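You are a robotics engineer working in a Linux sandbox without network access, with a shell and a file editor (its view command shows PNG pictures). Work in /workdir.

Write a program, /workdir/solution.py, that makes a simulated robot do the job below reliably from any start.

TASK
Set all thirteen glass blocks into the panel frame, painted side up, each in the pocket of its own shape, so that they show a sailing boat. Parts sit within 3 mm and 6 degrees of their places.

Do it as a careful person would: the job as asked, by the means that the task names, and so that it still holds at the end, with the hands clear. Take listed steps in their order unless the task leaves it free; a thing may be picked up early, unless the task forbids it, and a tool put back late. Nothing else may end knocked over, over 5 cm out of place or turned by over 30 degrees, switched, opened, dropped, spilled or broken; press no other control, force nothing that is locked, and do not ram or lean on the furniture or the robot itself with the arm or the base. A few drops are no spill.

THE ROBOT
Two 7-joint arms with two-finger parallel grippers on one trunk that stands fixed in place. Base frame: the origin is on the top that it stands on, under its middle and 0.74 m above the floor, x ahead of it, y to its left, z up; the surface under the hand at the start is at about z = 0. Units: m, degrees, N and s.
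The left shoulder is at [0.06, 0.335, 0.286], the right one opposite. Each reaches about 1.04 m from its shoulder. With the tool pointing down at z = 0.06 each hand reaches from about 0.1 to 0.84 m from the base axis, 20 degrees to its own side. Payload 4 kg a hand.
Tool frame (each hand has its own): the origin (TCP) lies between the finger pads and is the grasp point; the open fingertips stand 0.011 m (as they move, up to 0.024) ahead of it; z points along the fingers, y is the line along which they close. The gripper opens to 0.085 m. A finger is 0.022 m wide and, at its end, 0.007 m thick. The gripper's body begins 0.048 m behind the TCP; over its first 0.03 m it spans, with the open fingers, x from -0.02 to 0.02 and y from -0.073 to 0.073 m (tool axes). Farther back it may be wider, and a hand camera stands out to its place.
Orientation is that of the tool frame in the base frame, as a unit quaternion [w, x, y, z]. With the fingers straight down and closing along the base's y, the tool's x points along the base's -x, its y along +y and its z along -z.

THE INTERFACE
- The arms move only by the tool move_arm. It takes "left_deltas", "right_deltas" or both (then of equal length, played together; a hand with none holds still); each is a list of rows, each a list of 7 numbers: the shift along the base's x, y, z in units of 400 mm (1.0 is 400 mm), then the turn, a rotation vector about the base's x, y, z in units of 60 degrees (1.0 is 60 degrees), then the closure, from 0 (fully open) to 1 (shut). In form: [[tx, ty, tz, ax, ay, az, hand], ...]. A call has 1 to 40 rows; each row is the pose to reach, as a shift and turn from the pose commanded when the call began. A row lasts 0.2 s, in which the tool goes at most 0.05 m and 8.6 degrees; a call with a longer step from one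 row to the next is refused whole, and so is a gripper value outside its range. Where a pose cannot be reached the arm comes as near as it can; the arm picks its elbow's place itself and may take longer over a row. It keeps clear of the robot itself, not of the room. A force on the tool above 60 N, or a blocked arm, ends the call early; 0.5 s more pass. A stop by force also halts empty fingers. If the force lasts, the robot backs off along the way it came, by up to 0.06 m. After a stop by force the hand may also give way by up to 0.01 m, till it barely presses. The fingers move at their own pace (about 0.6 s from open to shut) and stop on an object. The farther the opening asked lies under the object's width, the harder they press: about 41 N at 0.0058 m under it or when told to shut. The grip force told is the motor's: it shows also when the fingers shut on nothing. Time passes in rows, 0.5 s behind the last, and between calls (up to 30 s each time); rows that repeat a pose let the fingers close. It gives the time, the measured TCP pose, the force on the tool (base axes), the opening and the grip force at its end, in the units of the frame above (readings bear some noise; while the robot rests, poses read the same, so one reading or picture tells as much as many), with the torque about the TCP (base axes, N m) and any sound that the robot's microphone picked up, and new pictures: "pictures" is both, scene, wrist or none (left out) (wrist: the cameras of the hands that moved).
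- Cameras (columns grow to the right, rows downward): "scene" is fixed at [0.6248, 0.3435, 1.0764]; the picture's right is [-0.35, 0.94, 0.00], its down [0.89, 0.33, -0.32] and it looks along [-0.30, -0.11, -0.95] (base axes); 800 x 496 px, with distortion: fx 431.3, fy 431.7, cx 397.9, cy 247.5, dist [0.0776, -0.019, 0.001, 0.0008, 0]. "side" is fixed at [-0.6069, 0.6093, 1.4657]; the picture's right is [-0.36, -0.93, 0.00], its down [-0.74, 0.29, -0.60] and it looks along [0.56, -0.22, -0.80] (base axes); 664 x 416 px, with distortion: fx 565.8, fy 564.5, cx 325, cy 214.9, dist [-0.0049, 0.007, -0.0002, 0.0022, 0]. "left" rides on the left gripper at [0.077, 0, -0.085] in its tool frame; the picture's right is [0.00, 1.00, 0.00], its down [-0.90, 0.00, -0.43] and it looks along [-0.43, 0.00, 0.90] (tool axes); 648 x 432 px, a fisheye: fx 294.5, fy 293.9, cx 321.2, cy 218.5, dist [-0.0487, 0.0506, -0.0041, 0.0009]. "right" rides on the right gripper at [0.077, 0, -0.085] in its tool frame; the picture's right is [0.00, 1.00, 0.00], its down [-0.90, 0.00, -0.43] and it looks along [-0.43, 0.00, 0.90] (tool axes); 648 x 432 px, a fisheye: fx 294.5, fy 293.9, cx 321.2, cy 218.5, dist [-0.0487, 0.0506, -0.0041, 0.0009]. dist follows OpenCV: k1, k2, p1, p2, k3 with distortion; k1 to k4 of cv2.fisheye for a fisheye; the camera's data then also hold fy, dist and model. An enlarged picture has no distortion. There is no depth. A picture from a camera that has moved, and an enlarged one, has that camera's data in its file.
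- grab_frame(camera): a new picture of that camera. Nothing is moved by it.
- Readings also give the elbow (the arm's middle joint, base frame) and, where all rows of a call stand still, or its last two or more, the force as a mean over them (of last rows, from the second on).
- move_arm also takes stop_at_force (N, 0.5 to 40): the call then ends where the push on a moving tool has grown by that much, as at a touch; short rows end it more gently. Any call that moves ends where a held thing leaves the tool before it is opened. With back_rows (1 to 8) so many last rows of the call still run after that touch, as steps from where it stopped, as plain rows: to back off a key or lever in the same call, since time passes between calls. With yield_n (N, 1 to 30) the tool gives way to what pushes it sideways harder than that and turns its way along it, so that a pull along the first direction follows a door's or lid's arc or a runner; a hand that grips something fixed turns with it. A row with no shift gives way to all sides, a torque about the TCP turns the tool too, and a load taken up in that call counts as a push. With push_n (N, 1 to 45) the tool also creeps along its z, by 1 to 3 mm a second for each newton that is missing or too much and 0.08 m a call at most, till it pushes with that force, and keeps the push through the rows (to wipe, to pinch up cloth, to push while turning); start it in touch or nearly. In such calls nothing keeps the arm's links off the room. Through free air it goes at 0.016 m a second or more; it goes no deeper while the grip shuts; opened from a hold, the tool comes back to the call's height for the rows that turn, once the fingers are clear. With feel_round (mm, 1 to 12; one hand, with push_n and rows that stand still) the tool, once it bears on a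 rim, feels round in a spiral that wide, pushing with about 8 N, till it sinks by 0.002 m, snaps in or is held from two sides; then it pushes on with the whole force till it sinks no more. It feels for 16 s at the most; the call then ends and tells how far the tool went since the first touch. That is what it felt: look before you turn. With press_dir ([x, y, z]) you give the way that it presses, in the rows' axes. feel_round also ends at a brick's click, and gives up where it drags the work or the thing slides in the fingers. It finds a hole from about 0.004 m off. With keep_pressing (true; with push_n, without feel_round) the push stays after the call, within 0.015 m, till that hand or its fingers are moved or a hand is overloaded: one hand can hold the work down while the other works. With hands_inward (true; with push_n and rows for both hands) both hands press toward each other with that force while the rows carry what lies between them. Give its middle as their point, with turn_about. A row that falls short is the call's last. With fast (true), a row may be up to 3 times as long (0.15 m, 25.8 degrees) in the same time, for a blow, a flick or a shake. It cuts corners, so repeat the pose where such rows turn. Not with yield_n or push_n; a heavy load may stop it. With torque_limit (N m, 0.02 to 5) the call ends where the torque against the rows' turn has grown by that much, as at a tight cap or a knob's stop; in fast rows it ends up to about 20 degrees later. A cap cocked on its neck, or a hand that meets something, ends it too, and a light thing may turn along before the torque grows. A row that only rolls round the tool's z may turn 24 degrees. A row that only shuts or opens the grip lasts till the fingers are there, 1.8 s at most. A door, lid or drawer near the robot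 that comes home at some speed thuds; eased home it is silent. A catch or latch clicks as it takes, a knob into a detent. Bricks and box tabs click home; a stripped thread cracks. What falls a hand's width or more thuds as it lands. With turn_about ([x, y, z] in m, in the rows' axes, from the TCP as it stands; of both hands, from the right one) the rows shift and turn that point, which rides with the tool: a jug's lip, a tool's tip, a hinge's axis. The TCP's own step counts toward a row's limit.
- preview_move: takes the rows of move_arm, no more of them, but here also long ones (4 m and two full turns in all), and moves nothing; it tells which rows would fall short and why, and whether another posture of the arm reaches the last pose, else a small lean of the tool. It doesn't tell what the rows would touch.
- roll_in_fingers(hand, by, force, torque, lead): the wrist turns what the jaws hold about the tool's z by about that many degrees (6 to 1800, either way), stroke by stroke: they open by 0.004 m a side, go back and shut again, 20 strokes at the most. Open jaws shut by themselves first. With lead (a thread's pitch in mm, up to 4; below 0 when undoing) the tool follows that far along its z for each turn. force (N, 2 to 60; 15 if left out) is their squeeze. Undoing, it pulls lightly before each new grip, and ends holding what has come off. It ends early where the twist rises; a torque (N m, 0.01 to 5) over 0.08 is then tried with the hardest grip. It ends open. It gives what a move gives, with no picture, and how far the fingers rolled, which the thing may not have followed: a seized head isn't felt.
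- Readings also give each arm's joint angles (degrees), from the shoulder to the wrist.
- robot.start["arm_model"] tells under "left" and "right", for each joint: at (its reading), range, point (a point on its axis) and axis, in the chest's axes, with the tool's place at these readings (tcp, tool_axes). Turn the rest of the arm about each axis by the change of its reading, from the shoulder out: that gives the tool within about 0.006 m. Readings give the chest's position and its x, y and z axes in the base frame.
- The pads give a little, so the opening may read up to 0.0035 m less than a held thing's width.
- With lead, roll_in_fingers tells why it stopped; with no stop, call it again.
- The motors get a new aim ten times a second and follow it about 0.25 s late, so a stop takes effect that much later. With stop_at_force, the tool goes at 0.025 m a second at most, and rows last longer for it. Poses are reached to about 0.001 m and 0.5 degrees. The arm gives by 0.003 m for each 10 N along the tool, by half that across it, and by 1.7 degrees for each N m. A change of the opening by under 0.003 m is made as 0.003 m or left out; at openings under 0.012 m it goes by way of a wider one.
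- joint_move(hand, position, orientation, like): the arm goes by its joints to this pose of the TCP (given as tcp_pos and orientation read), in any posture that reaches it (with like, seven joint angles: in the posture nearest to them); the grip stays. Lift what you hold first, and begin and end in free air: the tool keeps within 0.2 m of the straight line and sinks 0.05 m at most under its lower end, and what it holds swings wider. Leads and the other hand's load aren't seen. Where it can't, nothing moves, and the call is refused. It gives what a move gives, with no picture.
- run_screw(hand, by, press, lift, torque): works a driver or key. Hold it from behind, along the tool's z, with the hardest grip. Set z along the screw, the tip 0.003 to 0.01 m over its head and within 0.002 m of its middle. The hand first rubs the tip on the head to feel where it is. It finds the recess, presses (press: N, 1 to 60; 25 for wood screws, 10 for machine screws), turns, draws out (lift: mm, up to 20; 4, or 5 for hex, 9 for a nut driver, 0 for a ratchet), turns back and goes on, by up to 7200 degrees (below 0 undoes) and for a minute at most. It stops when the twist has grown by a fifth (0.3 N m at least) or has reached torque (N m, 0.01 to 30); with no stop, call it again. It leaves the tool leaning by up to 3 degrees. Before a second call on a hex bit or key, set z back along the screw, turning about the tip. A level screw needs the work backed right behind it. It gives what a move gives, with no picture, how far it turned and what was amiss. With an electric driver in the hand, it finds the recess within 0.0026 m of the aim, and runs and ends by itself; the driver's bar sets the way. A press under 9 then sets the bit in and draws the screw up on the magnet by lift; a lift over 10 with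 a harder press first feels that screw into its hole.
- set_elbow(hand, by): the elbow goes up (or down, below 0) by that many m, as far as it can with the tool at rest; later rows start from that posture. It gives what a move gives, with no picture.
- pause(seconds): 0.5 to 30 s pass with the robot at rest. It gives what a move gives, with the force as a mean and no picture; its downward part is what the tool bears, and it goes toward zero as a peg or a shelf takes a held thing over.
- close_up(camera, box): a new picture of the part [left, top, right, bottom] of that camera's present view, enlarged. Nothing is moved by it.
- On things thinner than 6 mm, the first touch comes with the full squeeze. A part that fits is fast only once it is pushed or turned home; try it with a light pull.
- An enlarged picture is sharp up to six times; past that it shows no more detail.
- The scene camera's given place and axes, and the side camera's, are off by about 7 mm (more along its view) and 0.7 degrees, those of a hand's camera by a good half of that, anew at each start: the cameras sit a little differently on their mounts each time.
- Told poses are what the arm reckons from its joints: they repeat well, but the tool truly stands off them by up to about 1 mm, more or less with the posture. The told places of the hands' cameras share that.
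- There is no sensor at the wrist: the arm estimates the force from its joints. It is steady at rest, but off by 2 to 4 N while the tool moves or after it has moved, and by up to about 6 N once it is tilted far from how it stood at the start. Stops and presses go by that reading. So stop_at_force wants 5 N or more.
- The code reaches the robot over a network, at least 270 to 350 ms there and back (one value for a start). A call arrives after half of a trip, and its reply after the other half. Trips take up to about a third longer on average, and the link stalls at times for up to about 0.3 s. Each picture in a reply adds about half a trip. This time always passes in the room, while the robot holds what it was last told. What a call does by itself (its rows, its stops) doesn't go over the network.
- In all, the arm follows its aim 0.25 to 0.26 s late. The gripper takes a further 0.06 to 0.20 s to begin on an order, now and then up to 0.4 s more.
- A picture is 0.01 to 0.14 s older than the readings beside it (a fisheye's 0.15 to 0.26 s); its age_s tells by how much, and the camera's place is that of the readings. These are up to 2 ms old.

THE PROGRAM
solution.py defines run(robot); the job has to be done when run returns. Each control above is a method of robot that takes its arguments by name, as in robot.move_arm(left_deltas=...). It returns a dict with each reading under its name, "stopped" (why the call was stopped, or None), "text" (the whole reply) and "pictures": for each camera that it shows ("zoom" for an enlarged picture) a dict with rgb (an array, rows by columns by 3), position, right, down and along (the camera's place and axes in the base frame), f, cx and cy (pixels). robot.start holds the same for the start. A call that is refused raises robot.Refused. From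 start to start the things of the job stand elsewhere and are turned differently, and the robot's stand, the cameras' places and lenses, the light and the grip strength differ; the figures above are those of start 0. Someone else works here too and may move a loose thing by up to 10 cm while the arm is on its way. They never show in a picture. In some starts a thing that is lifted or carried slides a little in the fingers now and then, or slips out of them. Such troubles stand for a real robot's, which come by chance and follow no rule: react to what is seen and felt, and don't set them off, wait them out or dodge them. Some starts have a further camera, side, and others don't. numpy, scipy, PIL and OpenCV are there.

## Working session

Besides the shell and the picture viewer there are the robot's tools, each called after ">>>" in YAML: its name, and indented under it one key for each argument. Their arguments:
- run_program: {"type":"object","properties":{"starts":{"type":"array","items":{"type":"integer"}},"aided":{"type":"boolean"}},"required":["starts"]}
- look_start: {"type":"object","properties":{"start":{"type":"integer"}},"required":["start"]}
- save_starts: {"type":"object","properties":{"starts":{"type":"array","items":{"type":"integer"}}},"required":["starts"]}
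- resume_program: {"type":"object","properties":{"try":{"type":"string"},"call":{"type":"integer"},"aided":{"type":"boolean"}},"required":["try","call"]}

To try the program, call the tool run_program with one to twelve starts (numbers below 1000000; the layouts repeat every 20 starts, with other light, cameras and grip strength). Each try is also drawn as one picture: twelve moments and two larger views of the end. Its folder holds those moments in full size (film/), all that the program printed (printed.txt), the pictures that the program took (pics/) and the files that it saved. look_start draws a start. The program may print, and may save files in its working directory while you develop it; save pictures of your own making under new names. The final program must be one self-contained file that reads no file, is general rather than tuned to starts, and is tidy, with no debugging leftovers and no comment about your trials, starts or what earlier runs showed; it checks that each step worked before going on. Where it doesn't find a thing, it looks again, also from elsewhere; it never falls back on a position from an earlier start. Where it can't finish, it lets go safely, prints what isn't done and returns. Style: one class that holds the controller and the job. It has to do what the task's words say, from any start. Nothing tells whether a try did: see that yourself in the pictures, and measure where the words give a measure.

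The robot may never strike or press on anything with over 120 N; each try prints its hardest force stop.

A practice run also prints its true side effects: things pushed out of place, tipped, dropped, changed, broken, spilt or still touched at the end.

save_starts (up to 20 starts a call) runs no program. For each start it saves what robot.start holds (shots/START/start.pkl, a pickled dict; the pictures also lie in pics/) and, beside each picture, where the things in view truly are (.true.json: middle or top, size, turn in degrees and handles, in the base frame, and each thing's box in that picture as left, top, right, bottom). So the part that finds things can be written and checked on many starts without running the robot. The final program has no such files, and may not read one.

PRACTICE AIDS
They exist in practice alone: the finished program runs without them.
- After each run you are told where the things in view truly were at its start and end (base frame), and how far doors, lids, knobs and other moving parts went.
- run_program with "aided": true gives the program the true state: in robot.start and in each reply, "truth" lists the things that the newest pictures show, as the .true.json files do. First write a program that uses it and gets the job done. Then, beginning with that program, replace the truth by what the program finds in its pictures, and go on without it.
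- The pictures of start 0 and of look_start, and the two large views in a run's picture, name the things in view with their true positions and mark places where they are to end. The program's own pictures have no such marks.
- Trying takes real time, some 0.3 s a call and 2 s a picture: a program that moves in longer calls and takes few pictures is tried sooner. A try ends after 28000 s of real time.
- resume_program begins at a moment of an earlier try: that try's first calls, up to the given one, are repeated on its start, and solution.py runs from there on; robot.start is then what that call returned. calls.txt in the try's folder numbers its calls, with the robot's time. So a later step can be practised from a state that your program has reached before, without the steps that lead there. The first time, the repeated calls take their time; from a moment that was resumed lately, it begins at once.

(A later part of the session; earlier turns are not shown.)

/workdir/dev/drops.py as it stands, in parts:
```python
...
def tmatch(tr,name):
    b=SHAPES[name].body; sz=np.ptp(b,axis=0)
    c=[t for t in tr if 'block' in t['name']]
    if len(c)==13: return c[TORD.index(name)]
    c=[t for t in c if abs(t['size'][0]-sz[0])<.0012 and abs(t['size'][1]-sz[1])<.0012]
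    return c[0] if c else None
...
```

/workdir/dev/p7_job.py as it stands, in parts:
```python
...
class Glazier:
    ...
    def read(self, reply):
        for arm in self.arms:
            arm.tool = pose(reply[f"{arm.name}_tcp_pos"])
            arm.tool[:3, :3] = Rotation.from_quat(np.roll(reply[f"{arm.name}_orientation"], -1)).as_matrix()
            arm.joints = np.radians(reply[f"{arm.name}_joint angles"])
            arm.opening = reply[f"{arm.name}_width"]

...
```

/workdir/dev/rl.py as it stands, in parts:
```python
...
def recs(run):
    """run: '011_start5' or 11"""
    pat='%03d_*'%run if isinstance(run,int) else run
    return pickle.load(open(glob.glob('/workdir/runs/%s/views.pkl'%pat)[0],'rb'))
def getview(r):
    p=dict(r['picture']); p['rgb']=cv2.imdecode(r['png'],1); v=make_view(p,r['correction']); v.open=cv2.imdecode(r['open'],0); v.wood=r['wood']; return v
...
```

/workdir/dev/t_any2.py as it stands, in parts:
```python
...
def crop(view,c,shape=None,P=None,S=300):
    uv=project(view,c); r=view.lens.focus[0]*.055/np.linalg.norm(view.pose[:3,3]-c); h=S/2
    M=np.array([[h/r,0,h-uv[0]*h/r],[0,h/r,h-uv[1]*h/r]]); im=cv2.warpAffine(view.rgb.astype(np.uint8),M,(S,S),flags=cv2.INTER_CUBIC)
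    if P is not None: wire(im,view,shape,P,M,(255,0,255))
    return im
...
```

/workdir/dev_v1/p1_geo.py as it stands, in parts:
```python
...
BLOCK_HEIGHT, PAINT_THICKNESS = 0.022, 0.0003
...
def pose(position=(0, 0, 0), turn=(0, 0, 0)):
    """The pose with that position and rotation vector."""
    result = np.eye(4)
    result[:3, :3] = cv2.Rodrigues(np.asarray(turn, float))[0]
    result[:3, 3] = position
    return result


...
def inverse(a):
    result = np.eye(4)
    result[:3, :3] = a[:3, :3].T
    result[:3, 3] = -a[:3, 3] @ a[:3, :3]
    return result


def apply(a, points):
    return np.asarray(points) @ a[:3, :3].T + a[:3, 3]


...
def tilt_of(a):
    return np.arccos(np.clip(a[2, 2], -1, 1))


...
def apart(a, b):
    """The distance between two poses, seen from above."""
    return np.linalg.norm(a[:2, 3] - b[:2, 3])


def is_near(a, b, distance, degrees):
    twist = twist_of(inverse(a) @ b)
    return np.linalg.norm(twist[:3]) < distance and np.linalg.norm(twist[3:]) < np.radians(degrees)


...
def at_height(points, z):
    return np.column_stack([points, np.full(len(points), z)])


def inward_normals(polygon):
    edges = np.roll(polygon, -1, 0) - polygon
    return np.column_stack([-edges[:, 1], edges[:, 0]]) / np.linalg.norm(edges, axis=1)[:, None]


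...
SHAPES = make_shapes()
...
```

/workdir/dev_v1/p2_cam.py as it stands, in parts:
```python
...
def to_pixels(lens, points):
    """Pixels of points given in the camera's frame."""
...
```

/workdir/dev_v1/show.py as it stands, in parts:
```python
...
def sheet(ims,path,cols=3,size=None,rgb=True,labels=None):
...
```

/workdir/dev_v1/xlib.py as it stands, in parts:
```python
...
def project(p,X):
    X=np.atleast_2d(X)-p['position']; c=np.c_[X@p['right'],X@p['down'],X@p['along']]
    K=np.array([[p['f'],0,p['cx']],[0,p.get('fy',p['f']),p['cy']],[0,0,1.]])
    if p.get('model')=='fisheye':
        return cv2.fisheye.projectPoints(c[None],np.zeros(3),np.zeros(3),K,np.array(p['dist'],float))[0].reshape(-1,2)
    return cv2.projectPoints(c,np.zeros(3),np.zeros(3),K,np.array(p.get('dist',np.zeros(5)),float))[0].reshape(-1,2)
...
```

View /tmp/b.png

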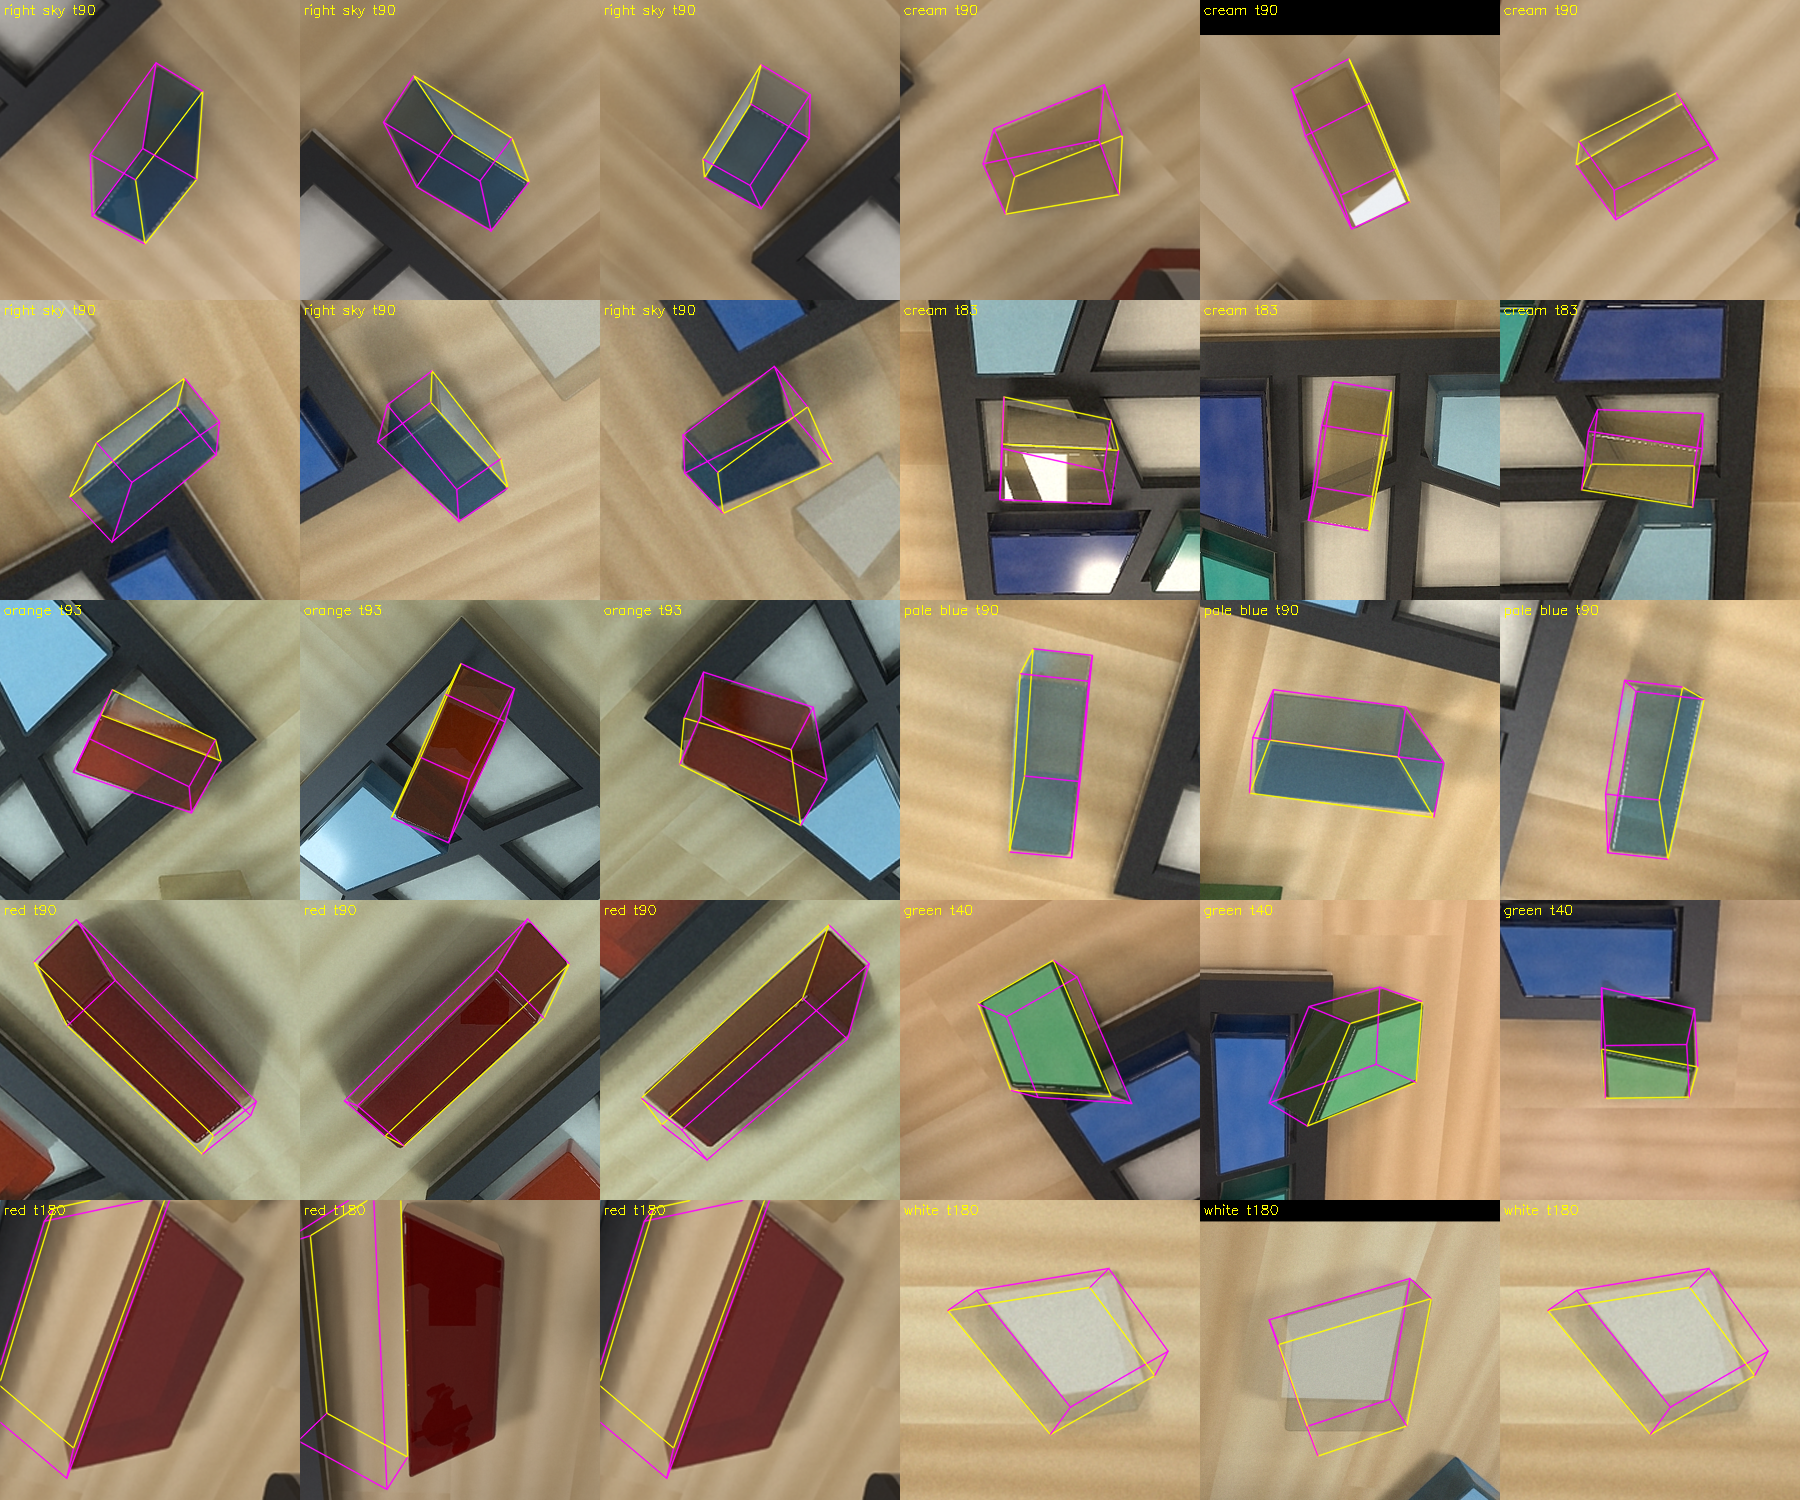

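```bash
cd /workdir/dev; cat > q_any.py <<'EOF'
EDGE_WAYS = 12
# The corners of a block's edges and of its paint's, and the faces that meet there: four sides, bottom and top.
EDGE_ENDS, EDGE_FACES = np.array(
    [((i + first, (i + 1) % 4 + first), faces) for i in range(4) for first, faces in ((0, (i, 4)), (4, (i, 5)), (8, (5, 5)))]
    + [((i, i + 4), (i, (i - 1) % 4)) for i in range(4)]).swapaxes(0, 1)
DENS, INNER, STEP, LONG, BEHIND, PAINTW = 0.7, 0.5, 0.7, 0.025, 0.25, 0.7
def edge_distances(view):
    """For each direction in an enlarged view, how far (m) each pixel is from an edge that runs that way."""
    dx, dy = (cv2.Sobel(cv2.GaussianBlur(view.log, (0, 0), 0.8), -1, *order) for order in ((1, 0), (0, 1)))
    xx, xy, yy = (cv2.GaussianBlur((a * b).sum(2), (0, 0), 0.8) for a, b in ((dx, dx), (dx, dy), (dy, dy)))
    slope = np.sqrt(xx - yy + 2j * xy)
    slope *= 10 / np.median(np.abs(slope))
    edges = cv2.Canny(slope.real.astype(np.int16), slope.imag.astype(np.int16), 25, 45, L2gradient=True) > 0
    ways = np.angle(slope * 1j) / np.pi * EDGE_WAYS
    size = np.float32(view.pose[2, 3] / view.lens.focus[0])
    return np.stack([size * cv2.distanceTransform((~edges | ((ways - way + 1) % EDGE_WAYS > 2)).astype(np.uint8),
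                                                  cv2.DIST_L2, 3) for way in range(EDGE_WAYS)])


def answers(distances, view, blur):
    size = view.pose[2, 3] / view.lens.focus[0]
    near = np.maximum(1 - (distances / blur) ** 2, 0)
    wide = int((0.012 + 2 * blur) / size)
    out = np.stack([(each - DENS * cv2.blur(each, (wide, wide))) * view.open for each in near])
    out[:, [0, -1]] = out[:, :, [0, -1]] = 0
    return out


def outline_score(view, answer, shape, poses):
    """How well the visible edges of a block in each of many poses lie on the edges in a view."""
    local = (inverse(view.pose) @ poses).astype(np.float32)
    model = np.vstack([shape.corners, at_height(shape.paint, 0)]).astype(np.float32)
    corners = model @ local[:, :3, :3].swapaxes(1, 2) + local[:, None, :3, 3]
    normals = np.vstack([at_height(-inward_normals(shape.body), 0), (0, 0, -1), (0, 0, 1)]).astype(np.float32)
    facing = ((normals @ local[:, :3, :3].swapaxes(1, 2)) * corners[:, [0, 1, 2, 3, 0, 4]]).sum(2) < 0
    start, end = np.moveaxis(to_pixels(view.lens, corners).astype(np.float32)[:, EDGE_ENDS], 2, 0)
    line = end - start
    count = facing[:, EDGE_FACES].sum(2)
    weight = np.where(EDGE_ENDS[:, 0] < 8, np.array([0, 1, INNER])[count], np.array([BEHIND, 0, PAINTW])[count])
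    weight = weight * np.minimum(np.linalg.norm(line, axis=2), LONG * view.lens.focus[0] / view.pose[2, 3])
    way = np.round(np.arctan2(line[..., 1], line[..., 0]) / np.pi * EDGE_WAYS).astype(int) % EDGE_WAYS
    total = 0
    for part in (0.12, 0.37, 0.63, 0.88):
        x, y = np.moveaxis(np.clip(start + part * line + 0.5, 0, view.lens.size - 1).astype(int), 2, 0)
        total = total + answer[way, y, x] / 4
    return (total * weight).sum(1) / weight.sum(1)

MIDDLE = pose((0, 0, -BLOCK_HEIGHT / 2))
def turned_about_middle(shifts, turns):
    nudges = np.tile(np.eye(4), (len(turns), 1, 1))
    nudges[:, :3, :3], nudges[:, :3, 3] = turns.as_matrix(), shifts
    return MIDDLE @ nudges @ inverse(MIDDLE)
QUARTERS = turned_about_middle(0, Rotation.create_group("O"))

def jostled(poses, size, random):
    steps = size * random.normal(size=(2, len(poses), 3)) * random.random((len(poses), 1))
    return poses @ turned_about_middle(steps[1], Rotation.from_rotvec(steps[0] / 0.02))


def lowest(poses, shape):
    return (poses[:, 2, :3] @ shape.corners.T).min(1) + poses[:, 2, 3]


def scatter(shape, points, random):
    poses = turned_about_middle(points - MIDDLE[:3, 3], Rotation.random(len(points), random_state=random))
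    poses[:, 2, 3] -= np.minimum(lowest(poses, shape), 0)
    return poses

def distinct(poses, count, gap):
    marks = np.hstack([(poses @ MIDDLE)[:, :3, 3], 0.02 * poses[:, :3, 0], 0.02 * poses[:, :3, 2]])
    chosen, free = [], np.ones(len(poses), bool)
    while free.any() and len(chosen) < count:
        chosen.append(free.argmax())
        free &= np.linalg.norm(marks - marks[chosen[-1]], axis=1) > gap
    return chosen

def anneal(views, shape, poses, schedule, random, others=(), log=None):
    distances = [edge_distances(view) for view in views]
    for blur, count, rounds, flips in schedule:
        maps = [answers(each, view, blur) for each, view in zip(distances, views)]

        def score(poses):
            low = lowest(poses, shape)
            middles = (poses @ MIDDLE)[:, :3, 3]
            crowded = sum(np.maximum(0.024 - np.linalg.norm(middles - (o @ MIDDLE)[:3, 3], axis=1), 0) for o in others)
            return (np.mean([outline_score(view, each, shape, poses) for view, each in zip(views, maps)], 0)
                    - 50 * np.maximum(np.maximum(-0.001 - low, low - 0.031), 0) - 50 * crowded)

        scores = np.concatenate([score(poses[i:i + 10000]) for i in range(0, len(poses), 10000)])
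        best = np.argsort(-scores)[:count]
        poses = poses[best]
        if flips:
            poses = np.concatenate([poses, *(poses[i] @ QUARTERS for i in distinct(poses, flips, 0.015) for _ in range(2))])
        scores = score(poses)
        for _ in range(rounds):
            trials = jostled(poses, blur * STEP, random)
            gains = score(trials)
            poses[gains > scores], scores = trials[gains > scores], np.maximum(gains, scores)
        if log: log(blur, poses, scores)
    best = np.argsort(-scores)
    return poses[best], scores[best]
EOF
cat > t_any3.py <<'EOF'
from t_any2 import *
exec(open('q_any.py').read())
def wire(im,view,shape,P,M,col):
    uv=project(view,apply(P,shape.corners))@M[:,:2].T+M[:,2]
    for a,b in EDGE_ENDS:
        if a<8: cv2.line(im,*[tuple(np.round(uv[k]*16).astype(int).tolist()) for k in(a,b)],col if min(a,b)<4 else (255,255,0),1,cv2.LINE_AA,4)
import t_any2; t_any2.wire=wire
def truecen(sh,P):
    b=sh.body; return apply(P,[*(b.min(0)+b.max(0))/2,-.011])
if __name__=='__main__':
  ims=[];lab=[]; RR={}
  for run,v,n,k in cases:
    R=RR.setdefault(run,None) or recs(run); RR[run]=R
    t=tmatch(R[v]['truth'],n); c=np.array(t['centre']); views=[getview(R[i]) for i in range(v,v+k)]; rng=np.random.default_rng(0); sh=SHAPES[n]
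    r=R[v+k-1]; others=[p for m,p in r['places'].items() if m!=n]+[r['frame']@SHAPES[m].seat for m in r['seated']]
    t0=time.time(); N=int(sys.argv[2]); W=float(sys.argv[1]); p0=R[v]['places'][n][:3,3]
    pts=np.r_[p0[:2],0]+rng.uniform((-W,-W,.011),(W,W,.045),(N,3))
    def log(b,P,s):
        ok=(np.linalg.norm(P[:,:3,3]-P[:,:3,2]*.011-c,axis=1)<.009)&(np.abs(np.degrees(np.arccos(np.clip(P[:,2,2],-1,1)))-t['tilt'])<15)
        o=np.argsort(-s); print('   ',b,'best %.2f'%s.max(),'near',ok.sum(),'rank',np.flatnonzero(ok[o])[:1],end=';')
    P,s=anneal(views,sh,scatter(sh,pts,rng),[(.007,12000,12,0),(.004,2000,25,30),(.002,400,40,15),(.001,200,60,0)],rng,others,log)
    other=next((s[i] for i in range(len(P)) if not is_near(P[i],P[0],.008,20)),0); far=next((s[i] for i in range(len(P)) if apart(P[i],P[0])>.03),0)
    print('\n',run,n,'off %.0f'%(1000*np.linalg.norm(p0[:2]-c[:2])),'t %.1f'%(time.time()-t0),'score %.2f next %.2f far %.2f'%(s[0],other,far),'err',((truecen(sh,P[0])-c)*1000).round(1),'tilt',np.degrees(tilt_of(P[0])).round(),t['tilt'])
    for view in (views+views)[:3]: ims.append(crop(view,c,sh,P[0])); lab.append('%s t%d'%(n,t['tilt']))
  sheet(ims,'/tmp/b.png',cols=6,labels=lab)
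EOF
python3 t_any3.py 0.13 400000
```

```text
    0.007 best 0.47 near 19 rank [0];    0.004 best 0.62 near 106 rank [0];    0.002 best 0.67 near 182 rank [0];    0.001 best 0.59 near 44 rank [0];
 014_start40 right sky off 27 t 7.1 score 0.59 next 0.40 far 0.40 err [-0.3 -0.1 -0.3] tilt 90.0 90
    0.007 best 0.48 near 4 rank [0];    0.004 best 0.60 near 38 rank [0];    0.002 best 0.59 near 42 rank [0];    0.001 best 0.48 near 17 rank [0];
 014_start40 cream off 78 t 6.8 score 0.48 next 0.35 far 0.35 err [ 1.1 -0.2  0.7] tilt 89.0 90
    0.007 best 0.44 near 87 rank [0];    0.004 best 0.50 near 186 rank [0];    0.002 best 0.66 near 247 rank [0];    0.001 best 0.55 near 82 rank [0];
 014_start42 right sky off 19 t 6.5 score 0.55 next 0.38 far 0.33 err [-0.5  1.7 -0.2] tilt 91.0 90
    0.007 best 0.47 near 131 rank [0];    0.004 best 0.61 near 319 rank [0];    0.002 best 0.66 near 387 rank [0];    0.001 best 0.58 near 127 rank [0];
 014_start42 cream off 29 t 6.4 score 0.58 next 0.50 far 0.36 err [-0.4 -1.8 -0. ] tilt 83.0 83
    0.007 best 0.48 near 92 rank [0];    0.004 best 0.65 near 205 rank [0];    0.002 best 0.70 near 257 rank [0];    0.001 best 0.57 near 84 rank [0];
 014_start49 orange off 32 t 6.8 score 0.57 next 0.45 far 0.33 err [-0.1 -1.6 -0.3] tilt 92.0 93
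    0.007 best 0.54 near 13 rank [0];    0.004 best 0.53 near 46 rank [0];    0.002 best 0.53 near 105 rank [0];    0.001 best 0.54 near 58 rank [0];
 014_start49 pale blue off 29 t 6.9 score 0.54 next 0.43 far 0.31 err [-0.1  0.1  0.6] tilt 88.0 90
    0.007 best 0.38 near 3 rank [1];    0.004 best 0.50 near 10 rank [0];    0.002 best 0.62 near 45 rank [0];    0.001 best 0.51 near 13 rank [0];
 014_start49 red off 35 t 6.8 score 0.51 next 0.38 far 0.35 err [ 0.3 -1.6  0.2] tilt 87.0 90
    0.007 best 0.49 near 63 rank [2];    0.004 best 0.65 near 93 rank [0];    0.002 best 0.67 near 78 rank [0];    0.001 best 0.54 near 29 rank [0];
 014_start48 green off 24 t 7.0 score 0.54 next 0.33 far 0.31 err [0.6 1.2 0.7] tilt 41.0 40
    0.007 best 0.50 near 1 rank [1];    0.004 best 0.50 near 5 rank [1];    0.002 best 0.52 near 14 rank [0];    0.001 best 0.44 near 7 rank [0];
 014_start40 red off 68 t 4.7 score 0.44 next 0.37 far 0.37 err [0.3 0.9 0.7] tilt 178.0 180
    0.007 best 0.34 near 2 rank [240];    0.004 best 0.36 near 1 rank [474];    0.002 best 0.37 near 0 rank [];    0.001 best 0.37 near 0 rank [];
 014_start42 white off 88 t 4.8 score 0.37 next 0.36 far 0.35 err [ 2.4 99.5 20.9] tilt 90.0 180
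```

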